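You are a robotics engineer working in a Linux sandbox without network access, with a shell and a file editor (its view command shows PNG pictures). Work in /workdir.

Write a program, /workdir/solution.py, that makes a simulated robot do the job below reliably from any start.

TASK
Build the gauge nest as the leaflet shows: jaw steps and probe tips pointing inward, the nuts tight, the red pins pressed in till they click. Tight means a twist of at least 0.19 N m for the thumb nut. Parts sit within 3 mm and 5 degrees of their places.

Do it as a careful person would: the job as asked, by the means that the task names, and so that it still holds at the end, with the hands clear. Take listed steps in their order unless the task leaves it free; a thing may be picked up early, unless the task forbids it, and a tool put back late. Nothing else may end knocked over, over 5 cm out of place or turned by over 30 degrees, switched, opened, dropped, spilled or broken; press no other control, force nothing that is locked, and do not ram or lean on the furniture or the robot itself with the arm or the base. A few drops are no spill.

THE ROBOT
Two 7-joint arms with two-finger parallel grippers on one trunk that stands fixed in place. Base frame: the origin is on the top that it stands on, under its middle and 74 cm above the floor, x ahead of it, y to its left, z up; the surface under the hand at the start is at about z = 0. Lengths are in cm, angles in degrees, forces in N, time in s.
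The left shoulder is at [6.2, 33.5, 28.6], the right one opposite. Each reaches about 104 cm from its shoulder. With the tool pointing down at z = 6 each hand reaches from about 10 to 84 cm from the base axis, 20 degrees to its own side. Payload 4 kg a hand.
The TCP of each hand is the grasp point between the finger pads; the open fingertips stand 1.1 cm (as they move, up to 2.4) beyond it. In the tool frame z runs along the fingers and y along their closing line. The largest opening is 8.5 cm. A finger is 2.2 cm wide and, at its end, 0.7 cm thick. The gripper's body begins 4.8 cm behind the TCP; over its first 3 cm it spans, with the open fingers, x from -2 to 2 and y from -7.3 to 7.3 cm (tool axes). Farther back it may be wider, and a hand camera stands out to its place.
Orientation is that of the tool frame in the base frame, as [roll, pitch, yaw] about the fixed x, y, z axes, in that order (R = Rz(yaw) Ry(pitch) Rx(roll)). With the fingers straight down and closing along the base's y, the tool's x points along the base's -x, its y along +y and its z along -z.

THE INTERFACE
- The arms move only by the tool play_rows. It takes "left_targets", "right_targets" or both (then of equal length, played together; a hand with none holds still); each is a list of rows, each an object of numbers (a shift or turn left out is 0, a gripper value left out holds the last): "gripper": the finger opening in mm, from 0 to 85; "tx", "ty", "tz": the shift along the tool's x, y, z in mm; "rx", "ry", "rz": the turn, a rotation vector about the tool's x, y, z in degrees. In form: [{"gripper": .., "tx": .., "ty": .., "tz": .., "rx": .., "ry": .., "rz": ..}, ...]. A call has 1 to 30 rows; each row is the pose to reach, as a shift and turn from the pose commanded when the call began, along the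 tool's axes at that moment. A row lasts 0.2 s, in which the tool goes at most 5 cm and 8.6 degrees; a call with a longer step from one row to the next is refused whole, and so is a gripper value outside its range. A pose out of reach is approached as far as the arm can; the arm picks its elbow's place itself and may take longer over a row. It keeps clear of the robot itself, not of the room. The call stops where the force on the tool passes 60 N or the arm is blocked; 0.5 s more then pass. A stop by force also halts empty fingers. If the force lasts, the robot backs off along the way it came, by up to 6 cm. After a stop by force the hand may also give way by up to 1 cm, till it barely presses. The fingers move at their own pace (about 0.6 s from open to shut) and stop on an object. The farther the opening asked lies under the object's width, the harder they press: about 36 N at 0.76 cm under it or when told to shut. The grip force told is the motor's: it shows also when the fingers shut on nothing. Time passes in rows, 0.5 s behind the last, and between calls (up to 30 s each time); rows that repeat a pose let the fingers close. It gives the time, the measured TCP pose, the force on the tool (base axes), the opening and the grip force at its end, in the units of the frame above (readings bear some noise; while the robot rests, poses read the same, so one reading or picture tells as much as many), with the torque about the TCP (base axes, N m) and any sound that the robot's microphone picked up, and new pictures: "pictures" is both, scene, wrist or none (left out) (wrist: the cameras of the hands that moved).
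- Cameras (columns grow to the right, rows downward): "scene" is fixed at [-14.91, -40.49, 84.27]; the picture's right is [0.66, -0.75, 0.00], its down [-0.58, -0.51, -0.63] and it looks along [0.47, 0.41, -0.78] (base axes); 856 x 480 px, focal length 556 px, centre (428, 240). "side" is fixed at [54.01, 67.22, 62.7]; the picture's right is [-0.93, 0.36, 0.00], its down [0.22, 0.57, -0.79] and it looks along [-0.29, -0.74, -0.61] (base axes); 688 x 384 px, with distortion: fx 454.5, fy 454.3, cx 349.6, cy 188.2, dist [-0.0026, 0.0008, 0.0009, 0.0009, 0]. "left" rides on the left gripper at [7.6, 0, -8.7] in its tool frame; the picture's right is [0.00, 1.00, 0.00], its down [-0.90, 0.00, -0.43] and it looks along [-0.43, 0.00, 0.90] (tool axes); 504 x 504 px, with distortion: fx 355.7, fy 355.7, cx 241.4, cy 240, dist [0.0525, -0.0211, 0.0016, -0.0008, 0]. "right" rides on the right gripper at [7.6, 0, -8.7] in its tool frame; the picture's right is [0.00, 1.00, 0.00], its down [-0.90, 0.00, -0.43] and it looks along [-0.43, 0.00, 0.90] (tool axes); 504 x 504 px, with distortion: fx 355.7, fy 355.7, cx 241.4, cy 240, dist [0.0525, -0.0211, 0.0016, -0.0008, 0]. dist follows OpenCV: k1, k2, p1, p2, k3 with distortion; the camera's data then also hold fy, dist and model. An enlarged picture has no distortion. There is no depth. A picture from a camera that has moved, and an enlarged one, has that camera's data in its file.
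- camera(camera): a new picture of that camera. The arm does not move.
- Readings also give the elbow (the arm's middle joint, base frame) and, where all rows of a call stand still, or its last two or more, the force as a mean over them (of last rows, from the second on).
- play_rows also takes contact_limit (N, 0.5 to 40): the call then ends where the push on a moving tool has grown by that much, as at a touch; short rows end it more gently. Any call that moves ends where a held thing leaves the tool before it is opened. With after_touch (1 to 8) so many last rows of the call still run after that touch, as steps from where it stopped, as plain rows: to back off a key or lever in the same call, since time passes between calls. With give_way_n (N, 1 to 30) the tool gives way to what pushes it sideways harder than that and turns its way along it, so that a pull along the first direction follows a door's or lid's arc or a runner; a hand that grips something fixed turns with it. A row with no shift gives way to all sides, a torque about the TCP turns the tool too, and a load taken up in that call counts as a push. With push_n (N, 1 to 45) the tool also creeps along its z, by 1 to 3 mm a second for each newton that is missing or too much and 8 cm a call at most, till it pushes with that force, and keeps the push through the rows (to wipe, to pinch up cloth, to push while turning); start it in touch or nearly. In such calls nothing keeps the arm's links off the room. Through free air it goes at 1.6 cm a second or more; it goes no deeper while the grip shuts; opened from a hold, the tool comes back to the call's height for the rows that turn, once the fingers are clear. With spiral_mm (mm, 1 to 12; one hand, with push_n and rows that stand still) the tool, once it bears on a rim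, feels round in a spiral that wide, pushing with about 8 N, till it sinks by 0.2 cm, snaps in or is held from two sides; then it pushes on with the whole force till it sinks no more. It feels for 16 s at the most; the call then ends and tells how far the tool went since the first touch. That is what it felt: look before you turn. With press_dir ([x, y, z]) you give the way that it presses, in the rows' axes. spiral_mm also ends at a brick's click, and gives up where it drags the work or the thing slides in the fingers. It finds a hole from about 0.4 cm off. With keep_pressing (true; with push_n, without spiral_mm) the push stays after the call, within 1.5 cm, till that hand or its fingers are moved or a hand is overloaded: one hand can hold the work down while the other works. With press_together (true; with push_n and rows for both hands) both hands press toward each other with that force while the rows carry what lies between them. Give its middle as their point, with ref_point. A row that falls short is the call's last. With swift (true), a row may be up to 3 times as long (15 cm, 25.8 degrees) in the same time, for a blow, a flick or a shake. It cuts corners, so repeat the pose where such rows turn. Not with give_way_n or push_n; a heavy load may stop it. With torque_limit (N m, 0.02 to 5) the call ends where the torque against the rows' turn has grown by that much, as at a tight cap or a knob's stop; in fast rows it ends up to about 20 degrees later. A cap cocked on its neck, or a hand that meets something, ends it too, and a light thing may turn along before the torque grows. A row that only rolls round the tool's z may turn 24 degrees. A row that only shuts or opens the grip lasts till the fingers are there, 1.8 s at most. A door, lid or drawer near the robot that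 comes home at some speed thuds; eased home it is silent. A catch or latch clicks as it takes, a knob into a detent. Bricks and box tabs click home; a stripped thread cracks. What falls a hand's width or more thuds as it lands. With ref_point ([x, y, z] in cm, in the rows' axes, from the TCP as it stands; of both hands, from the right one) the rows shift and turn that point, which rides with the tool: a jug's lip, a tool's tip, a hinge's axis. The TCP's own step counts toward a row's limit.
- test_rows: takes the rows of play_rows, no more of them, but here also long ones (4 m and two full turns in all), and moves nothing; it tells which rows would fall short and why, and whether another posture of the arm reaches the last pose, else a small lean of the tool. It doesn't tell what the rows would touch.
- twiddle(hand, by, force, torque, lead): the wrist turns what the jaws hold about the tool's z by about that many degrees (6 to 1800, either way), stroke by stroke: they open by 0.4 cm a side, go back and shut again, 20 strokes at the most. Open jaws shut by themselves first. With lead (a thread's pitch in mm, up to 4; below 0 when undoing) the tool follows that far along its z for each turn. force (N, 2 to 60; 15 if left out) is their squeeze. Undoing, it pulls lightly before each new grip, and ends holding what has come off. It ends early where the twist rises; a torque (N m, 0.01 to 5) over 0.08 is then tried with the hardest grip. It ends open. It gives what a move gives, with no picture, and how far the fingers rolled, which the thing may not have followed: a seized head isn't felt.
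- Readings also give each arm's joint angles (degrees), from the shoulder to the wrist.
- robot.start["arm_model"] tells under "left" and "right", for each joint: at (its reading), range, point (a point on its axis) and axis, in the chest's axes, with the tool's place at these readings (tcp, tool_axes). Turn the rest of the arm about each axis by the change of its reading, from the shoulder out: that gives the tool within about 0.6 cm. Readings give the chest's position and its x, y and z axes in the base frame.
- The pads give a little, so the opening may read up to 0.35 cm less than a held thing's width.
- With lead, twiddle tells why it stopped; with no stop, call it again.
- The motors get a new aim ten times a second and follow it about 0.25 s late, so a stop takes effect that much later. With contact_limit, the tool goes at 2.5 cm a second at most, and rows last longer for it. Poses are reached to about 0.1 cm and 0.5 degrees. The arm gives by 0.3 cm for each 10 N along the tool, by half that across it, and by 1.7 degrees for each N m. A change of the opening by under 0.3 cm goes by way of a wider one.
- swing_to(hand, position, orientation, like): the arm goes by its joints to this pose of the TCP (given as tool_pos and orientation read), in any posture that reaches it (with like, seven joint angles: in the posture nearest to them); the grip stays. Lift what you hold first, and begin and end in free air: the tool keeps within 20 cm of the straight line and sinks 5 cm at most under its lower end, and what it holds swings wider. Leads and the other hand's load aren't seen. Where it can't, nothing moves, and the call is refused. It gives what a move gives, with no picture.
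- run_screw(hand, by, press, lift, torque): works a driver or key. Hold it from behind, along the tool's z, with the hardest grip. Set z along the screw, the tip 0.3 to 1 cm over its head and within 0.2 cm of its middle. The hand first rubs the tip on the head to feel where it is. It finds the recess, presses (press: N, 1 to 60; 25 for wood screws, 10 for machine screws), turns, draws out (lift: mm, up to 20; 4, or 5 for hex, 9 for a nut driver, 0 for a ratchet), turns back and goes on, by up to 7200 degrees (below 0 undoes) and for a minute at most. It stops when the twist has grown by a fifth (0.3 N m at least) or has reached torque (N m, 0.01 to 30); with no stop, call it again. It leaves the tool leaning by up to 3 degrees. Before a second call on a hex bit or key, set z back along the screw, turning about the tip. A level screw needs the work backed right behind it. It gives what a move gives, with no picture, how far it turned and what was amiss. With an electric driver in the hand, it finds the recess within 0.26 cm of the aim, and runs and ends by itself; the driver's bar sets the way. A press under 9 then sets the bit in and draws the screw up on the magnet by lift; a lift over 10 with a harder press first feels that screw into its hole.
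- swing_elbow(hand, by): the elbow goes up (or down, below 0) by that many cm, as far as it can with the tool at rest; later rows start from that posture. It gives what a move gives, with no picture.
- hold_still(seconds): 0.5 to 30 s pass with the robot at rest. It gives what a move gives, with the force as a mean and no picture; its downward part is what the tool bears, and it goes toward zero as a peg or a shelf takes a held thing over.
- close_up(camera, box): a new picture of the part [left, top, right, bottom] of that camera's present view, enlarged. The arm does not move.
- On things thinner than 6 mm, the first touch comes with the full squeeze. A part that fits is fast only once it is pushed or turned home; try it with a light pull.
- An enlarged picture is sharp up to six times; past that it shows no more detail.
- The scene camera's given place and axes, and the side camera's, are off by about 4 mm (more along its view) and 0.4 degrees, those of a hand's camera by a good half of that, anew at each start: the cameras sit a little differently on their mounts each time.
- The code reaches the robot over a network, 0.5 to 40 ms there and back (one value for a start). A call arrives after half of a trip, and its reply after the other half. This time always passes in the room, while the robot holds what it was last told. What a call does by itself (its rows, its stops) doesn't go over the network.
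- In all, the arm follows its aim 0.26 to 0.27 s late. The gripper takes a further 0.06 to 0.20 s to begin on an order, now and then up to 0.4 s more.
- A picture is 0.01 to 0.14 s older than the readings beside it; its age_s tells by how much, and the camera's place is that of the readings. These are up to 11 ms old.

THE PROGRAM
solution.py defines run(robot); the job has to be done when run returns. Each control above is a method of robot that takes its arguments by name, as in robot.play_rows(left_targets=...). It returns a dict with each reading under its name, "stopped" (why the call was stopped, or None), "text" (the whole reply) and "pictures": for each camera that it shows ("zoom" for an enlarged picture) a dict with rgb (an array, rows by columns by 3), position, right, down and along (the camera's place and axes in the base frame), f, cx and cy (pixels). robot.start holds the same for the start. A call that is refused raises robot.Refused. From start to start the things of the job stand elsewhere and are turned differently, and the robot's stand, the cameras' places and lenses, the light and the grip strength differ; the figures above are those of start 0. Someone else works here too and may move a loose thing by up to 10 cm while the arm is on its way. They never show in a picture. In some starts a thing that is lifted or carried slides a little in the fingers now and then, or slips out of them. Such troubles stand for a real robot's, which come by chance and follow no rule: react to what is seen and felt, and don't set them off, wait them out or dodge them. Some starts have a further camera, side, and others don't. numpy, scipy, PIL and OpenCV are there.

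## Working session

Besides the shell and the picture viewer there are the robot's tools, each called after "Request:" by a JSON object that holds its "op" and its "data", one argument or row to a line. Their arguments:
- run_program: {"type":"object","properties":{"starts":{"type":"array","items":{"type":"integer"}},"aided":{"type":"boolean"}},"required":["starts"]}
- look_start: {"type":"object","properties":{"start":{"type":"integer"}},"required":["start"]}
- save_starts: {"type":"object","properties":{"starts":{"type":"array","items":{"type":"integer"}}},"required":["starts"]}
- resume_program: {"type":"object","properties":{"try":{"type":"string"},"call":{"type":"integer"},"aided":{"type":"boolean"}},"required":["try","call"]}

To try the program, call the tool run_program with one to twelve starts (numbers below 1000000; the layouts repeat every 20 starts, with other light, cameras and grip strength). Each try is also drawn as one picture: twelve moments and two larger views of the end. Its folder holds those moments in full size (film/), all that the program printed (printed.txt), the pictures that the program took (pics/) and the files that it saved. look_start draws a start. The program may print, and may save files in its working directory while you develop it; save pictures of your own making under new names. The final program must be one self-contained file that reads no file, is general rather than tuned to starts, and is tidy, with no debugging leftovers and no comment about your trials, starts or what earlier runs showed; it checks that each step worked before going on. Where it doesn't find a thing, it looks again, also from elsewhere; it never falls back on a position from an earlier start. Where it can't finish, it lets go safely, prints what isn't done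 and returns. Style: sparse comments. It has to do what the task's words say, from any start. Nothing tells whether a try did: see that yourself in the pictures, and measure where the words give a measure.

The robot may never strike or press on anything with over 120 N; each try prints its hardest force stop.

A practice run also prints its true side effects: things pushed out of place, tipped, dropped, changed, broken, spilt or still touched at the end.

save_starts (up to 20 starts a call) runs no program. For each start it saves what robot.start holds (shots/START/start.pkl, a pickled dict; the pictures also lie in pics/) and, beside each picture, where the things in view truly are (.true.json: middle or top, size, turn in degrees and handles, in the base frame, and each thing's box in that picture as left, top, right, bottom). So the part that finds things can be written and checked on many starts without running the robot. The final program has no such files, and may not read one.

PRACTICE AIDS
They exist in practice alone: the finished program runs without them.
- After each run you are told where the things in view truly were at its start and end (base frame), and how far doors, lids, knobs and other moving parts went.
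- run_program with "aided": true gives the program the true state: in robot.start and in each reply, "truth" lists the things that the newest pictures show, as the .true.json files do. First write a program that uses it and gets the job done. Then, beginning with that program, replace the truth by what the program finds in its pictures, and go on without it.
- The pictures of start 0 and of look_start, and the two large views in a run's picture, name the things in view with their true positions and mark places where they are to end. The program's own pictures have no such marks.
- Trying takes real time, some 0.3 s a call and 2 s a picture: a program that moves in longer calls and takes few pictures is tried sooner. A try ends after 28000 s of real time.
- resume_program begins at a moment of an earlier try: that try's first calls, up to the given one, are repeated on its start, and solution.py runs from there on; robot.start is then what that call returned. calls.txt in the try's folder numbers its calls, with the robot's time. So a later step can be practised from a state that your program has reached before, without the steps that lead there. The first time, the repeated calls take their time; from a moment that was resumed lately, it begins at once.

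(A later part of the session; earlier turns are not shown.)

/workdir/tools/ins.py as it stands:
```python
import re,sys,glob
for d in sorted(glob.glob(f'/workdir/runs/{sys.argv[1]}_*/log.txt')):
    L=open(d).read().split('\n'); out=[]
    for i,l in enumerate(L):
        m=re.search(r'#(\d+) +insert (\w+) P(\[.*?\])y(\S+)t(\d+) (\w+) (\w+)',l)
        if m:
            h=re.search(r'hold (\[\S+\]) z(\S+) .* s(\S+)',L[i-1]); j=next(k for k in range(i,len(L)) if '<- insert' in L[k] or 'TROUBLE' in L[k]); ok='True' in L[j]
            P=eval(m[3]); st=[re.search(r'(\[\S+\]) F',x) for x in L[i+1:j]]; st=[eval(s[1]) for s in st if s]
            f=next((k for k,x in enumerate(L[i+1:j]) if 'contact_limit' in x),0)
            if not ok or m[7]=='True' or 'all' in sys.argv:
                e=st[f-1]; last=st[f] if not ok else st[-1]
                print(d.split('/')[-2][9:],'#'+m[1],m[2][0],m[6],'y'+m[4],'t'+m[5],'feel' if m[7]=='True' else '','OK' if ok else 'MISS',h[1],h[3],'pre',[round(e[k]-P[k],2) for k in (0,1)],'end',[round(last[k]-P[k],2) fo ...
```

Request:
{"op": "run_program", "data": {
  "starts": [40,42,45,47,50,51,54,55,56,57,58,59]
}}

```text
start 40: the program ran to its end; ended at 700 s after 405 calls; force stops 0; side effects: none; picture: runs/017_start40/film.png
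truly, at the start (base frame, cm): centring cone middle [42.3, -24.6, 2.6], turned 179.0 degrees; stepped jaw middle [10.9, 6.7, 0.9], turned 46.0 degrees; gauge probe middle [35.5, 5.2, 2.0], turned 60.0 degrees; stepped jaw middle [55.8, -16.2, 0.9], turned 33.0 degrees; gauge probe middle [31.9, 16.2, 2.4], turned 153.0 degrees; stepped jaw middle [16.4, -6.5, 0.9], turned -162.0 degrees; gauge probe middle [21.5, 8.4, 2.0], turned 22.0 degrees; thumb nut middle [12.8, 22.4, 0.9], turned 26.0 degrees; locking pin middle [22.6, -2.0, 1.1], turned 176.0 degrees; thumb nut middle [16.8, -15.3, 0.9], turned -75.0 degrees; locking pin middle [38.3, -2.4, 1.5], turned 128.0 degrees; thumb nut middle [12.4, -23.6, 0.9], turned 25.0 degrees; locking pin middle [27.5, -1.8, 1.5], turned 3.0 degrees; leaflet middle [54.5, 12.8, 13.3], turned -94.0 degrees; pin stand middle [35.5, -11.5, 1.3], turned -90.0 degrees; probe rest middle [33.0, 36.5, 1.3], turned -90.0 degrees
truly, at the end (base frame, cm): centring cone middle [42.3, -24.6, 2.6], turned 179.0 degrees; stepped jaw middle [10.9, 6.7, 0.9], turned 46.0 degrees; gauge probe middle [35.5, 5.2, 2.0], turned 60.0 degrees; stepped jaw middle [55.8, -16.2, 0.9], turned 33.0 degrees; gauge probe middle [31.9, 16.2, 2.4], turned 153.0 degrees; stepped jaw middle [16.4, -6.5, 0.9], turned -162.0 degrees; gauge probe middle [21.5, 8.4, 2.0], turned 22.0 degrees; thumb nut middle [12.8, 22.4, 0.9], turned 26.0 degrees; locking pin middle [22.6, -2.0, 1.1], turned 176.0 degrees; thumb nut middle [16.8, -15.3, 0.9], turned -75.0 degrees; locking pin middle [38.3, -2.4, 1.5], turned 128.0 degrees; thumb nut middle [12.4, -23.6, 0.9], turned 25.0 degrees; locking pin middle [27.5, -1.8, 1.5], turned 3.0 degrees; probe rest middle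 [33.0, 36.5, 1.3], turned -90.0 degrees
Stopped: too many steps went wrong
Not done: cone 1, jaw 1, jaw 2, jaw 3, nut 1, nut 2, nut 3, probe 1, probe 2, probe 3, pin 1, pin 2, pin 3
troubles: {'the right arm did not get through': 12, 'the base plate is not in sight': 35, 'no free way for the left arm': 114, 'the left camera does not make out the pl': 5}

start 42: the program ran to its end; ended at 1393 s after 459 calls; force stops 0; side effects: none; picture: runs/017_start42/film.png
truly, at the start (base frame, cm): centring cone middle [49.3, -29.1, 2.6], turned -177.0 degrees; stepped jaw middle [17.1, -0.6, 0.9], turned -125.0 degrees; gauge probe middle [43.7, 28.3, 1.2], turned 2.0 degrees; stepped jaw middle [24.5, -36.6, 0.9], turned -39.0 degrees; gauge probe middle [30.0, 16.8, 1.4], turned 73.0 degrees; stepped jaw middle [9.9, -25.4, 0.9], turned 94.0 degrees; gauge probe middle [45.3, 8.1, 1.5], turned 59.0 degrees; thumb nut middle [47.0, -15.3, 0.9], turned -46.0 degrees; locking pin middle [31.5, -20.1, 1.5], turned -89.0 degrees; thumb nut middle [33.5, -36.3, 0.9], turned -122.0 degrees; locking pin middle [40.1, 0.4, 2.7], turned -68.0 degrees; thumb nut middle [56.0, -21.8, 0.9], turned -54.0 degrees; locking pin middle [50.5, -0.5, 1.5], turned -138.0 degrees; leaflet middle [60.9, 3.0, 13.3], turned -90.0 degrees; pin stand middle [40.5, -21.5, 1.3], turned -90.0 degrees
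truly, at the end (base frame, cm): centring cone middle [33.0, 3.0, 3.8], turned -85.0 degrees; stepped jaw middle [35.7, 7.7, 2.1], turned 60.0 degrees; gauge probe middle [41.6, 3.0, 3.5], turned 0.0 degrees; stepped jaw middle [35.7, -1.7, 2.1], turned -60.0 degrees; gauge probe middle [28.8, 10.4, 3.5], turned 119.0 degrees; stepped jaw middle [27.6, 3.0, 2.1], turned 180.0 degrees; gauge probe middle [28.8, -4.4, 3.5], turned -120.0 degrees; thumb nut middle [36.2, -2.5, 3.8], turned -28.0 degrees; locking pin middle [28.6, -7.2, 4.3], turned -111.0 degrees; thumb nut middle [36.2, 8.5, 3.8], turned -147.0 degrees; locking pin middle [44.1, 4.3, 4.3], turned -25.0 degrees; thumb nut middle [26.6, 3.0, 3.8], turned -10.0 degrees; locking pin middle [26.4, 11.9, 4.3], turned -74.0 degrees; probe rest middle [37.0, 31.4, 1.3], turned -108.0 degrees
The gauge nest is built.
troubles: {}

start 45: the program ran to its end; ended at 1320 s after 430 calls; force stops 0; side effects: none; picture: runs/017_start45/film.png
truly, at the start (base frame, cm): centring cone middle [23.2, -11.1, 2.6], turned -104.0 degrees; stepped jaw middle [50.4, -6.2, 0.9], turned 126.0 degrees; gauge probe middle [40.6, 29.3, 0.8], turned -52.0 degrees; stepped jaw middle [16.8, 19.6, 0.9], turned -23.0 degrees; gauge probe middle [23.1, 13.9, 2.0], turned -59.0 degrees; stepped jaw middle [6.2, -7.9, 0.9], turned 127.0 degrees; gauge probe middle [23.8, 38.0, 0.8], turned 110.0 degrees; thumb nut middle [16.5, 12.3, 0.9], turned -153.0 degrees; locking pin middle [21.3, -2.0, 1.5], turned 148.0 degrees; thumb nut middle [37.7, -22.5, 0.9], turned 171.0 degrees; locking pin middle [47.3, 15.2, 1.5], turned -109.0 degrees; thumb nut middle [10.0, -17.9, 0.9], turned -67.0 degrees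; locking pin middle [46.7, 0.5, 1.5], turned 96.0 degrees; pin stand middle [40.5, -6.5, 1.3], turned -90.0 degrees; leaflet middle [60.8, 19.5, 13.3], turned -90.0 degrees; probe rest middle [38.0, 41.5, 1.3], turned -90.0 degrees
truly, at the end (base frame, cm): centring cone middle [33.0, 18.0, 3.8], turned -143.0 degrees; stepped jaw middle [27.6, 18.0, 2.1], turned -179.0 degrees; gauge probe middle [28.7, 10.7, 3.5], turned -120.0 degrees; stepped jaw middle [35.7, 13.3, 2.1], turned -60.0 degrees; gauge probe middle [41.5, 18.0, 3.5], turned 0.0 degrees; stepped jaw middle [35.8, 22.7, 2.1], turned 60.0 degrees; gauge probe middle [28.7, 25.5, 3.5], turned 120.0 degrees; thumb nut middle [26.6, 18.0, 3.8], turned -168.0 degrees; locking pin middle [44.1, 19.3, 4.3], turned 93.0 degrees; thumb nut middle [36.2, 23.5, 3.8], turned -131.0 degrees; locking pin middle [28.6, 7.8, 4.3], turned -155.0 degrees; thumb nut middle [36.2, 12.5, 3.8], turned -87.0 degrees; locking pin middle [26.4, 26.9, 4.3], turned -173.0 degrees; probe rest middle [38.0, 41.5, 1.3], turned -90.0 degrees
The gauge nest is built.
troubles: {'the jaw slipped out': 2, 'the probe slipped out': 1}

start 47: the program ran to its end; ended at 1271 s after 413 calls; force stops 0; side effects: none; picture: runs/017_start47/film.png
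truly, at the start (base frame, cm): centring cone middle [27.3, -12.4, 2.6], turned -83.0 degrees; stepped jaw middle [52.3, -11.4, 0.9], turned -160.0 degrees; gauge probe middle [18.2, 17.9, 1.2], turned -18.0 degrees; stepped jaw middle [9.7, -3.7, 0.9], turned 82.0 degrees; gauge probe middle [25.4, 35.0, 0.8], turned 171.0 degrees; stepped jaw middle [19.9, 1.3, 0.9], turned -12.0 degrees; gauge probe middle [39.2, 32.1, 0.8], turned 125.0 degrees; thumb nut middle [40.3, 5.4, 0.9], turned 24.0 degrees; locking pin middle [26.7, 1.4, 1.5], turned -126.0 degrees; thumb nut middle [53.0, -23.1, 0.9], turned 43.0 degrees; locking pin middle [44.5, -3.2, 1.5], turned -164.0 degrees; thumb nut middle [37.8, -22.8, 0.9], turned -158.0 degrees; locking pin middle [22.9, 7.7, 1.5], turned -123.0 degrees; leaflet middle [59.2, 14.4, 13.3], turned -85.0 degrees; pin stand middle [40.5, -6.5, 1.3], turned -90.0 degrees; probe rest middle [38.0, 41.5, 1.3], turned -90.0 degrees
truly, at the end (base frame, cm): centring cone middle [33.0, 18.0, 3.8], turned -83.0 degrees; stepped jaw middle [27.6, 18.0, 2.1], turned -180.0 degrees; gauge probe middle [41.6, 18.0, 3.5], turned 0.0 degrees; stepped jaw middle [35.7, 13.3, 2.1], turned -60.0 degrees; gauge probe middle [28.7, 25.5, 3.5], turned 120.0 degrees; stepped jaw middle [35.7, 22.6, 2.1], turned 60.0 degrees; gauge probe middle [28.7, 10.7, 3.5], turned -120.0 degrees; thumb nut middle [36.2, 23.6, 3.8], turned 1.0 degrees; locking pin middle [26.4, 26.9, 4.3], turned -175.0 degrees; thumb nut middle [26.6, 18.0, 3.8], turned 122.0 degrees; locking pin middle [44.1, 19.3, 4.3], turned -125.0 degrees; thumb nut middle [36.2, 12.5, 3.8], turned 150.0 degrees; locking pin middle [28.6, 7.8, 4.3], turned -140.0 degrees; probe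 rest middle [38.0, 41.5, 1.3], turned -90.0 degrees; steel ring middle [-3.7, -60.4, 37.5], turned -110.0 degrees
The gauge nest is built.
troubles: {'the cone slipped out': 1, 'the jaw slipped out': 1}

start 50: the program ran to its end; ended at 1216 s after 372 calls; force stops 0; side effects: none; picture: runs/017_start50/film.png
truly, at the start (base frame, cm): centring cone middle [48.0, -24.4, 2.6], turned -133.0 degrees; stepped jaw middle [47.3, -5.1, 0.9], turned 56.0 degrees; gauge probe middle [39.3, 9.7, 2.0], turned 124.0 degrees; stepped jaw middle [25.8, -18.9, 0.9], turned -168.0 degrees; gauge probe middle [47.7, 19.3, 0.8], turned -71.0 degrees; stepped jaw middle [15.3, -30.5, 0.9], turned 79.0 degrees; gauge probe middle [45.9, 30.8, 0.8], turned -113.0 degrees; thumb nut middle [46.3, -13.7, 0.9], turned -62.0 degrees; locking pin middle [26.6, -30.1, 1.5], turned 69.0 degrees; thumb nut middle [5.2, -10.5, 0.9], turned -39.0 degrees; locking pin middle [35.7, -36.9, 1.5], turned -30.0 degrees; thumb nut middle [31.4, -28.2, 0.9], turned -154.0 degrees; locking pin middle [22.0, -11.1, 1.5], turned 33.0 degrees; leaflet middle [62.2, 5.1, 13.3], turned -89.0 degrees; pin stand middle [40.5, -21.5, 1.3], turned -90.0 degrees; probe rest middle [37.2, 26.9, 1.3], turned -91.0 degrees
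truly, at the end (base frame, cm): centring cone middle [33.0, 3.0, 3.8], turned -125.0 degrees; stepped jaw middle [35.7, -1.6, 2.1], turned -60.0 degrees; gauge probe middle [41.5, 3.0, 3.5], turned 0.0 degrees; stepped jaw middle [27.6, 3.0, 2.1], turned -180.0 degrees; gauge probe middle [28.7, -4.4, 3.5], turned -120.0 degrees; stepped jaw middle [35.7, 7.7, 2.1], turned 60.0 degrees; gauge probe middle [28.8, 10.4, 3.5], turned 120.0 degrees; thumb nut middle [26.6, 3.0, 3.8], turned -112.0 degrees; locking pin middle [44.1, 4.3, 4.3], turned 121.0 degrees; thumb nut middle [36.2, 8.6, 3.8], turned -67.0 degrees; locking pin middle [26.4, 12.0, 4.3], turned -40.0 degrees; thumb nut middle [36.2, -2.5, 3.8], turned 172.0 degrees; locking pin middle [28.6, -7.2, 4.3], turned 7.0 degrees; probe rest middle [37.2, 26.9, 1.3], turned -91.0 degrees
The gauge nest is built.
troubles: {}

start 51: the program ran to its end; ended at 1402 s after 450 calls; force stops 0; side effects: none; picture: runs/017_start51/film.png
truly, at the start (base frame, cm): centring cone middle [23.5, -7.6, 2.6], turned 104.0 degrees; stepped jaw middle [43.7, -5.0, 0.9], turned 69.0 degrees; gauge probe middle [25.8, 21.5, 0.8], turned 63.0 degrees; stepped jaw middle [5.4, -17.8, 0.9], turned 144.0 degrees; gauge probe middle [35.1, 25.1, 0.8], turned -31.0 degrees; stepped jaw middle [9.3, 2.5, 0.9], turned -35.0 degrees; gauge probe middle [34.0, 11.2, 2.1], turned 23.0 degrees; thumb nut middle [37.3, -29.7, 0.9], turned 135.0 degrees; locking pin middle [17.4, -17.5, 1.5], turned -72.0 degrees; thumb nut middle [20.4, -24.2, 0.9], turned -97.0 degrees; locking pin middle [30.2, -1.0, 2.7], turned -132.0 degrees; thumb nut middle [53.9, -23.4, 0.9], turned -106.0 degrees; locking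 pin middle [47.4, 3.8, 1.5], turned -13.0 degrees; leaflet middle [61.8, 6.3, 13.3], turned -89.0 degrees; pin stand middle [40.5, -16.5, 1.3], turned -90.0 degrees; probe rest middle [40.0, 31.1, 1.3], turned -108.0 degrees
truly, at the end (base frame, cm): centring cone middle [33.0, 8.0, 3.8], turned 93.0 degrees; stepped jaw middle [27.5, 8.1, 2.1], turned -180.0 degrees; gauge probe middle [41.5, 8.0, 3.5], turned 0.0 degrees; stepped jaw middle [35.7, 3.3, 2.1], turned -60.0 degrees; gauge probe middle [28.7, 15.5, 3.5], turned 120.0 degrees; stepped jaw middle [35.7, 12.6, 2.1], turned 60.0 degrees; gauge probe middle [28.7, 0.5, 3.5], turned -120.0 degrees; thumb nut middle [36.2, 13.6, 3.8], turned 99.0 degrees; locking pin middle [44.1, 9.3, 4.3], turned 7.0 degrees; thumb nut middle [36.2, 2.5, 3.8], turned -72.0 degrees; locking pin middle [26.3, 17.0, 4.3], turned -106.0 degrees; thumb nut middle [26.6, 8.0, 3.8], turned -124.0 degrees; locking pin middle [28.6, -2.2, 4.3], turned -60.0 degrees; probe rest middle [40.0, 31.1, 1.3], turned -108.0 degrees
The gauge nest is built.
troubles: {'the cone slipped out': 1, 'the probe slipped out': 1}

start 54: the program ran to its end; ended at 1233 s after 385 calls; force stops 0; side effects: none; picture: runs/017_start54/film.png
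truly, at the start (base frame, cm): centring cone middle [25.2, 3.1, 2.6], turned -48.0 degrees; stepped jaw middle [15.2, 9.4, 0.9], turned -123.0 degrees; gauge probe middle [22.4, 19.3, 2.2], turned -180.0 degrees; stepped jaw middle [31.5, -9.4, 0.9], turned 1.0 degrees; gauge probe middle [38.0, 49.6, 0.8], turned -165.0 degrees; stepped jaw middle [12.8, -1.7, 0.9], turned 151.0 degrees; gauge probe middle [41.5, 13.1, 2.0], turned 107.0 degrees; thumb nut middle [52.5, -15.9, 0.9], turned -163.0 degrees; locking pin middle [50.7, -6.2, 1.5], turned -31.0 degrees; thumb nut middle [42.2, 3.0, 0.9], turned -15.0 degrees; locking pin middle [28.9, -19.8, 1.5], turned -175.0 degrees; thumb nut middle [22.3, -9.6, 0.9], turned -51.0 degrees; locking pin middle [48.0, 12.1, 1.5], turned 116.0 degrees; leaflet middle [60.9, 18.0, 13.3], turned -90.0 degrees; pin stand middle [40.5, -6.5, 1.3], turned -90.0 degrees; probe rest middle [38.0, 41.5, 1.3], turned -90.0 degrees
truly, at the end (base frame, cm): centring cone middle [33.0, 18.0, 3.8], turned -25.0 degrees; stepped jaw middle [35.7, 13.3, 2.1], turned -60.0 degrees; gauge probe middle [28.8, 25.4, 3.5], turned 120.0 degrees; stepped jaw middle [35.7, 22.7, 2.1], turned 60.0 degrees; gauge probe middle [28.7, 10.5, 3.5], turned -120.0 degrees; stepped jaw middle [27.7, 18.0, 2.1], turned 180.0 degrees; gauge probe middle [41.5, 18.0, 3.5], turned 0.0 degrees; thumb nut middle [26.6, 18.0, 3.8], turned -163.0 degrees; locking pin middle [26.4, 26.9, 4.3], turned 45.0 degrees; thumb nut middle [36.2, 12.5, 3.8], turned -36.0 degrees; locking pin middle [28.6, 7.8, 4.3], turned 138.0 degrees; thumb nut middle [36.2, 23.5, 3.8], turned -33.0 degrees; locking pin middle [44.0, 19.2, 4.3], turned 86.0 degrees; probe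 rest middle [38.0, 41.5, 1.3], turned -90.0 degrees
The gauge nest is built.
troubles: {}

start 55: the program ran to its end; ended at 1286 s after 404 calls; force stops 0; side effects: none; picture: runs/017_start55/film.png
truly, at the start (base frame, cm): centring cone middle [28.5, -16.5, 2.6], turned -154.0 degrees; stepped jaw middle [9.4, 11.7, 0.9], turned 70.0 degrees; gauge probe middle [28.2, 27.5, 0.8], turned -176.0 degrees; stepped jaw middle [33.6, -27.0, 0.9], turned -158.0 degrees; gauge probe middle [24.3, 14.6, 2.1], turned 118.0 degrees; stepped jaw middle [58.3, -13.1, 0.9], turned 86.0 degrees; gauge probe middle [37.4, 12.4, 2.0], turned 123.0 degrees; thumb nut middle [33.0, -6.7, 0.9], turned -53.0 degrees; locking pin middle [17.7, -13.1, 1.5], turned 142.0 degrees; thumb nut middle [23.2, 1.4, 0.9], turned -49.0 degrees; locking pin middle [41.6, -27.0, 1.5], turned 76.0 degrees; thumb nut middle [48.0, -20.7, 0.9], turned 45.0 degrees; locking pin middle [35.7, -21.1, 1.5], turned 62.0 degrees; leaflet middle [58.4, 13.8, 13.3], turned -97.0 degrees; pin stand middle [40.5, -11.5, 1.3], turned -90.0 degrees; probe rest middle [38.0, 36.5, 1.3], turned -90.0 degrees
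truly, at the end (base frame, cm): centring cone middle [33.0, 13.0, 3.8], turned -173.0 degrees; stepped jaw middle [35.7, 17.7, 2.1], turned 60.0 degrees; gauge probe middle [28.7, 5.7, 3.5], turned -120.0 degrees; stepped jaw middle [27.7, 13.0, 2.1], turned -180.0 degrees; gauge probe middle [41.6, 13.0, 3.5], turned 0.0 degrees; stepped jaw middle [35.7, 8.4, 2.1], turned -60.0 degrees; gauge probe middle [28.7, 20.5, 3.5], turned 120.0 degrees; thumb nut middle [36.2, 7.5, 3.8], turned -81.0 degrees; locking pin middle [44.1, 14.3, 4.3], turned -106.0 degrees; thumb nut middle [36.2, 18.5, 3.8], turned -61.0 degrees; locking pin middle [28.6, 2.8, 4.3], turned 149.0 degrees; thumb nut middle [26.6, 13.0, 3.8], turned 113.0 degrees; locking pin middle [26.4, 21.9, 4.3], turned 152.0 degrees; probe rest middle [38.0, 36.5, 1.3], turned -90.0 degrees
The gauge nest is built.
troubles: {}

start 56: the program ran to its end; ended at 1235 s after 385 calls; force stops 0; side effects: none; picture: runs/017_start56/film.png
truly, at the start (base frame, cm): centring cone middle [8.5, -23.0, 2.6], turned -43.0 degrees; stepped jaw middle [45.7, -14.4, 0.9], turned -14.0 degrees; gauge probe middle [36.7, 9.5, 2.0], turned -78.0 degrees; stepped jaw middle [10.7, -4.7, 0.9], turned 2.0 degrees; gauge probe middle [22.0, 41.6, 0.8], turned -163.0 degrees; stepped jaw middle [9.6, -11.8, 0.9], turned 23.0 degrees; gauge probe middle [42.1, 43.3, 0.9], turned 53.0 degrees; thumb nut middle [36.7, 1.6, 0.9], turned 95.0 degrees; locking pin middle [29.1, 19.9, 2.7], turned 144.0 degrees; thumb nut middle [22.8, -26.7, 0.9], turned -176.0 degrees; locking pin middle [33.5, -20.6, 1.5], turned 5.0 degrees; thumb nut middle [11.3, 11.5, 0.9], turned 162.0 degrees; locking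 pin middle [15.0, -0.5, 1.5], turned 33.0 degrees; leaflet middle [55.0, 14.6, 13.3], turned -90.0 degrees; pin stand middle [35.5, -11.5, 1.3], turned -90.0 degrees; probe rest middle [33.3, 37.8, 1.3], turned -91.0 degrees
truly, at the end (base frame, cm): centring cone middle [28.0, 13.0, 3.8], turned -39.0 degrees; stepped jaw middle [22.6, 13.0, 2.1], turned 180.0 degrees; gauge probe middle [36.5, 13.0, 3.5], turned 0.0 degrees; stepped jaw middle [30.7, 8.3, 2.1], turned -60.0 degrees; gauge probe middle [23.7, 20.4, 3.5], turned 120.0 degrees; stepped jaw middle [30.7, 17.7, 2.1], turned 60.0 degrees; gauge probe middle [23.7, 5.6, 3.5], turned -120.0 degrees; thumb nut middle [31.2, 7.5, 3.8], turned 58.0 degrees; locking pin middle [23.6, 2.8, 4.3], turned 157.0 degrees; thumb nut middle [21.6, 13.0, 3.8], turned 73.0 degrees; locking pin middle [21.4, 22.0, 4.3], turned 4.0 degrees; thumb nut middle [31.2, 18.5, 3.8], turned 132.0 degrees; locking pin middle [39.1, 14.3, 4.3], turned 60.0 degrees; probe rest middle [33.3, 37.8, 1.3], turned -91.0 degrees
The gauge nest is built.
troubles: {}

start 57: the program ran to its end; ended at 1658 s after 552 calls; force stops 0; side effects: none; picture: runs/017_start57/film.png
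truly, at the start (base frame, cm): centring cone middle [45.6, 10.2, 2.6], turned 66.0 degrees; stepped jaw middle [13.5, 8.3, 0.9], turned 28.0 degrees; gauge probe middle [42.7, 26.5, 0.8], turned 129.0 degrees; stepped jaw middle [14.8, -25.0, 0.9], turned -48.0 degrees; gauge probe middle [25.2, 22.3, 2.0], turned 169.0 degrees; stepped jaw middle [26.1, 2.3, 0.9], turned -19.0 degrees; gauge probe middle [29.1, 33.1, 0.8], turned -39.0 degrees; thumb nut middle [52.1, -22.5, 0.9], turned -117.0 degrees; locking pin middle [32.3, 20.0, 2.7], turned -4.0 degrees; thumb nut middle [19.5, -8.7, 0.9], turned -167.0 degrees; locking pin middle [17.2, -3.8, 1.5], turned -146.0 degrees; thumb nut middle [50.2, -10.1, 0.9], turned 78.0 degrees; locking pin middle [21.3, 10.7, 1.5], turned 158.0 degrees; pin stand middle [40.5, -6.5, 1.3], turned -90.0 degrees; probe rest middle [38.0, 41.5, 1.3], turned -90.0 degrees; leaflet middle [60.8, 17.8, 13.3], turned -89.0 degrees
truly, at the end (base frame, cm): centring cone middle [33.0, 18.0, 3.8], turned 88.0 degrees; gauge probe middle [28.7, 25.5, 3.5], turned 120.0 degrees; stepped jaw middle [27.6, 18.0, 2.1], turned 180.0 degrees; gauge probe middle [28.7, 10.6, 3.5], turned -120.0 degrees; stepped jaw middle [35.7, 22.7, 2.1], turned 60.0 degrees; gauge probe middle [41.6, 18.0, 3.5], turned 0.0 degrees; thumb nut middle [26.6, 18.0, 3.8], turned -125.0 degrees; locking pin middle [44.0, 19.3, 4.3], turned -66.0 degrees; thumb nut middle [36.2, 12.5, 3.8], turned -118.0 degrees; thumb nut middle [36.2, 23.6, 3.8], turned 83.0 degrees; locking pin middle [26.4, 27.0, 4.3], turned 151.0 degrees; probe rest middle [38.0, 41.5, 1.3], turned -90.0 degrees; steel ring middle [-3.7, -60.4, 37.5], turned -110.0 degrees
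The gauge nest is built.
troubles: {'the probe slipped out': 2, 'the jaw slipped out': 1, 'the probe could not be taken': 1}

start 58: the program ran to its end; ended at 1367 s after 405 calls; force stops 0; side effects: none; picture: runs/017_start58/film.png
truly, at the start (base frame, cm): centring cone middle [17.2, -13.6, 2.6], turned 85.0 degrees; stepped jaw middle [13.7, -3.0, 0.9], turned -1.0 degrees; gauge probe middle [27.1, 12.5, 0.8], turned -23.0 degrees; stepped jaw middle [6.1, -13.2, 0.9], turned 180.0 degrees; gauge probe middle [46.1, 24.1, 0.8], turned 139.0 degrees; stepped jaw middle [41.3, -14.8, 0.9], turned 66.0 degrees; gauge probe middle [26.2, 27.0, 0.8], turned 29.0 degrees; thumb nut middle [32.6, -44.9, 0.9], turned -25.0 degrees; locking pin middle [35.4, 0.3, 2.7], turned 9.0 degrees; thumb nut middle [47.7, -15.4, 0.9], turned -55.0 degrees; locking pin middle [34.3, -13.2, 2.7], turned -151.0 degrees; thumb nut middle [13.3, -23.2, 0.9], turned -160.0 degrees; locking pin middle [25.7, -35.2, 1.5], turned 130.0 degrees; leaflet middle [61.4, -2.2, 13.3], turned -91.0 degrees; pin stand middle [40.5, -26.5, 1.3], turned -90.0 degrees; probe rest middle [40.8, 17.1, 1.3], turned -94.0 degrees
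truly, at the end (base frame, cm): centring cone middle [33.0, -2.0, 3.8], turned 52.0 degrees; stepped jaw middle [35.7, -6.7, 2.1], turned -60.0 degrees; gauge probe middle [41.5, -2.0, 3.5], turned 0.0 degrees; stepped jaw middle [27.6, -2.0, 2.1], turned -180.0 degrees; gauge probe middle [28.7, -9.4, 3.5], turned -120.0 degrees; stepped jaw middle [35.7, 2.7, 2.1], turned 60.0 degrees; gauge probe middle [28.7, 5.4, 3.5], turned 120.0 degrees; thumb nut middle [26.6, -2.0, 3.8], turned -26.0 degrees; locking pin middle [44.0, -0.7, 4.3], turned -25.0 degrees; thumb nut middle [36.2, -7.5, 3.8], turned -45.0 degrees; locking pin middle [28.6, -12.2, 4.3], turned -93.0 degrees; thumb nut middle [36.2, 3.6, 3.8], turned -139.0 degrees; locking pin middle [26.4, 6.9, 4.3], turned 125.0 degrees
The gauge nest is built.
troubles: {}

start 59: the program ran to its end; ended at 1248 s after 388 calls; force stops 0; side effects: none; picture: runs/017_start59/film.png
truly, at the start (base frame, cm): centring cone middle [42.9, -24.4, 2.6], turned -141.0 degrees; stepped jaw middle [1.9, -20.5, 0.9], turned -76.0 degrees; gauge probe middle [24.8, 4.4, 2.0], turned 163.0 degrees; stepped jaw middle [39.3, -3.9, 0.9], turned -13.0 degrees; gauge probe middle [42.7, 21.4, 0.8], turned 131.0 degrees; stepped jaw middle [11.0, 4.8, 0.9], turned -138.0 degrees; gauge probe middle [20.4, 11.6, 2.0], turned -18.0 degrees; thumb nut middle [25.9, -20.1, 0.9], turned 5.0 degrees; locking pin middle [28.1, -1.2, 2.7], turned 60.0 degrees; thumb nut middle [20.2, -6.5, 0.9], turned 177.0 degrees; locking pin middle [14.0, -12.5, 1.5], turned -24.0 degrees; thumb nut middle [30.3, -39.6, 0.9], turned -48.0 degrees; locking pin middle [43.1, -10.6, 1.5], turned 39.0 degrees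; leaflet middle [56.6, 4.9, 13.3], turned -88.0 degrees; pin stand middle [35.5, -16.5, 1.3], turned -90.0 degrees; probe rest middle [33.0, 31.5, 1.3], turned -90.0 degrees
truly, at the end (base frame, cm): centring cone middle [28.0, 8.0, 3.8], turned -143.0 degrees; stepped jaw middle [30.7, 12.7, 2.1], turned 60.0 degrees; gauge probe middle [23.7, 15.5, 3.5], turned 120.0 degrees; stepped jaw middle [30.7, 3.3, 2.1], turned -60.0 degrees; gauge probe middle [23.7, 0.5, 3.5], turned -120.0 degrees; stepped jaw middle [22.6, 8.0, 2.1], turned -180.0 degrees; gauge probe middle [36.5, 8.0, 3.5], turned 0.0 degrees; thumb nut middle [31.2, 13.6, 3.8], turned 30.0 degrees; locking pin middle [39.1, 9.3, 4.3], turned 52.0 degrees; thumb nut middle [21.6, 8.0, 3.8], turned 141.0 degrees; locking pin middle [23.6, -2.2, 4.3], turned -66.0 degrees; thumb nut middle [31.2, 2.5, 3.8], turned -92.0 degrees; locking pin middle [21.4, 17.0, 4.3], turned 54.0 degrees; probe rest middle [33.0, 31.5, 1.3], turned -90.0 degrees
The gauge nest is built.
troubles: {}
```

```bash
cd /workdir && head -40 runs/017_start40/log.txt | sed 's/  */ /g' | cut -c1-420; python tools/ins.py 017
```

```text
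 0.0 #0 survey
 0.8 #1 . play_rows right 1 [37.39,-26.74,34.74] F [-0.8,0.4,0.5] w 8.52 
 1.5 #2 . play_rows left 1 [41.99,11.42,30.89] F [0.2,-0.6,-0.8] w 8.52 
 1.5 #2 go right P[34.0,-38.0,46.0]y-100t10
 5.1 #3 . swing_to right [35.93,-30.02,39.88] F [0.1,2.0,-1.4] w 8.52 the right upper arm leant on something, up to 82 N | hardest press of base, trunk or arm so far: 79 N | stops so far: 1 | stopped (right hand): the arm was blocked (upper arm on something outside); the commanded pose is now the measured one
 5.1 #3 !! TROUBLE the right arm did not get through
 5.1 #3 go left P[32.0,53.0,34.0]y-112t10
 9.4 #4 . swing_to left [32.01,53.03,33.96] F [0.6,0.1,0.4] w 8.52 the right forearm leant on something, up to 49 N | hardest press of base, trunk or arm so far: 79 N | stops so far: 1
 9.4 #4 go left P[36.0,42.0,30.0]y-73t10
 9.4 #4 go right P[34.0,-38.0,46.0]y-100t10
 10.6 #5 . swing_to right [35.76,-29.87,40.18] F [-0.8,-0.7,0.3] w 8.52 the right forearm leant on something, up to 54 N | hardest press of base, trunk or arm so far: 79 N | stops so far: 2 | stopped (right hand): the arm was blocked; the commanded pose is now the measured one
 10.6 #5 !! TROUBLE the right arm did not get through
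 10.6 #5 go left P[34.0,12.0,30.0]y173t10
 10.6 #5 go right P[34.0,-38.0,46.0]y-100t10
 12.6 #6 . swing_to right [35.32,-29.9,41.0] F [-0.7,-0.4,0.7] w 8.52 the right upper arm leant on something, up to 61 N | hardest press of base, trunk or arm so far: 79 N | stops so far: 3 | stopped (right hand): the arm was blocked (upper arm on something outside); the commanded pose is now the measured one
 12.6 #6 !! TROUBLE the right arm did not get through
 12.6 #6 go left P[22.0,4.0,28.0]y-151t5
 12.6 #6 go right P[34.0,-38.0,46.0]y-100t10
 13.3 #7 . swing_to right [35.25,-29.82,40.94] F [0.4,-0.8,-0.3] w 8.52 the right forearm leant on something, up to 61 N | hardest press of base, trunk or arm so far: 79 N | stops so far: 4 | stopped (right hand): the arm was blocked (forearm on something outside); the commanded pose is now the measured one
 13.3 #7 !! TROUBLE the right arm did not get through
 13.3 #7 go right P[40.0,-16.0,32.0]y-63t15
 15.4 #8 . swing_to right [34.95,-27.92,41.62] F [0.1,-0.2,0.5] w 8.52 the right upper arm leant on something, up to 59 N | hardest press of base, trunk or arm so far: 79 N | stops so far: 5 | stopped (right hand): the arm was blocked (upper arm on something outside); the commanded pose is now the measured one
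 15.4 #8 !! TROUBLE the right arm did not get through
 15.4 #8 go right P[24.0,-8.0,28.0]y-36t8
 16.2 #9 . swing_to right [34.94,-27.72,41.62] F [1.0,0.8,0.1] w 8.52 the right forearm leant on something, up to 53 N | hardest press of base, trunk or arm so far: 79 N | stops so far: 6 | stopped (right hand): the arm was blocked; the commanded pose is now the measured one
 16.2 #9 !! TROUBLE the right arm did not get through
 16.2 #9 go right P[34.0,-34.0,30.0]y-72t0
 18.5 #10 . swing_to right [34.19,-26.98,41.8] F [-0.7,0.2,0.4] w 8.52 the right upper arm leant on something, up to 64 N | hardest press of base, trunk or arm so far: 79 N | stops so far: 7 | stopped (right hand): the arm was blocked (upper arm on something outside); the commanded pose is now the measured one
 18.5 #10 !! TROUBLE the right arm did not get through
 18.5 #10 !! TROUBLE the base plate is not in sight
 18.5 #10 PRINT Trying again: the base plate is not in sight
 18.5 #10 survey
 19.2 #11 . play_rows right 1 [34.29,-27.09,41.83] F [-0.3,-0.1,1.0] w 8.52 the right forearm leant on something, up to 29 N | hardest press of base, trunk or arm so far: 79 N | stops so far: 7
 20.0 #12 . play_rows left 1 [32.03,53.02,33.97] F [0.3,-0.2,0.3] w 8.52 the right forearm leant on something, up to 9 N | hardest press of base, trunk or arm so far: 79 N | stops so far: 7
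 20.0 #12 go right P[34.0,-38.0,46.0]y-100t10
 22.2 #13 . swing_to right [33.85,-26.98,42.44] F [0.0,-0.7,0.4] w 8.52 the right upper arm leant on something, up to 64 N | hardest press of base, trunk or arm so far: 79 N | stops so far: 8 | stopped (right hand): the arm was blocked (upper arm on something outside); the commanded pose is now the measured one
 22.2 #13 !! TROUBLE the right arm did not get through
 22.2 #13 go left P[32.0,53.0,34.0]y-112t10
 23.4 #14 . swing_to left [32.03,53.02,33.97] F [-0.5,0.5,-0.1] w 8.52 the right forearm leant on something, up to 35 N | hardest press of base, trunk or arm so far: 79 N | stops so far: 8
 23.4 #14 go left P[36.0,42.0,31.0]y-63t10
42 #212 r nut2 y-3 t3  MISS [0.16,-0.007,3.013] 0.90 pre [0.04, -0.01] end [-0.02, 0.08, 1.13]
42 #217 r nut2 y-3 t3 feel OK [0.165,-0.012,3.027] 0.91 pre [0.0, 0.0] end [-0.04, 0.08, 0.62]
42 #352 l probe1 y-150 t3  MISS [-0.849,0.001,2.014] 0.77 pre [-0.05, 0.02] end [-0.02, -0.03, 0.81]
42 #359 l probe1 y-150 t4 feel OK [-0.846,0.002,2.016] 0.80 pre [-0.04, 0.03] end [0.07, -0.21, 0.12]
47 #298 l probe2 y-30 t4  MISS [-0.766,-0.002,2.092] 0.73 pre [0.06, -0.07] end [0.02, -0.1, 0.77]
47 #304 l probe2 y-30 t4 feel OK [-0.765,-0.003,2.088] 0.72 pre [0.03, 0.07] end [0.03, 0.1, 0.03]
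47 #351 l pin0 y154 t1  MISS [0.071,0.0,4.396] 0.79 pre [0.0, -0.01] end [0.0, -0.02, 1.31]
47 #357 l pin0 y154 t1 feel OK [0.073,0.0,4.406] 0.79 pre [0.03, 0.07] end [0.0, 0.01, 0.73]
50 #243 l probe0 y-90 t2  MISS [0.728,0.004,1.997] 0.79 pre [0.05, 0.08] end [0.01, 0.02, 0.85]
50 #249 l probe0 y-90 t2 feel OK [0.728,0.007,1.996] 0.79 pre [-0.04, 0.01] end [-0.01, 0.04, 0.06]
51 #186 l nut2 y-25 t3  MISS [0.129,0.013,3.289] 0.90 pre [0.02, -0.01] end [-0.01, 0.02, 1.11]
51 #191 l nut2 y-25 t3 feel OK [0.127,0.011,3.288] 0.89 pre [0.01, -0.02] end [-0.01, 0.05, 0.55]
51 #432 l pin1 y-95 t20  MISS [0.952,0.031,4.248] 0.70 pre [-0.03, -0.02] end [0.1, 0.01, 1.1]
51 #438 l pin1 y-110 t22 feel OK [1.014,0.032,4.231] 0.72 pre [-0.06, -0.01] end [0.06, -0.04, 0.66]
55 #211 l nut0 y149 t2  MISS [0.073,-0.001,3.014] 0.90 pre [0.04, -0.01] end [0.03, 0.0, 1.12]
55 #216 l nut0 y149 t6 feel OK [0.131,-0.002,3.014] 0.93 pre [0.05, 0.06] end [-0.03, -0.02, 0.62]
59 #328 l pin0 y149 t0  MISS [0.046,-0.002,4.312] 0.77 pre [0.0, 0.04] end [-0.07, -0.01, 1.15]
59 #333 l pin0 y149 t0 feel OK [0.056,-0.002,4.309] 0.78 pre [-0.06, 0.03] end [-0.04, -0.03, 0.66]
```

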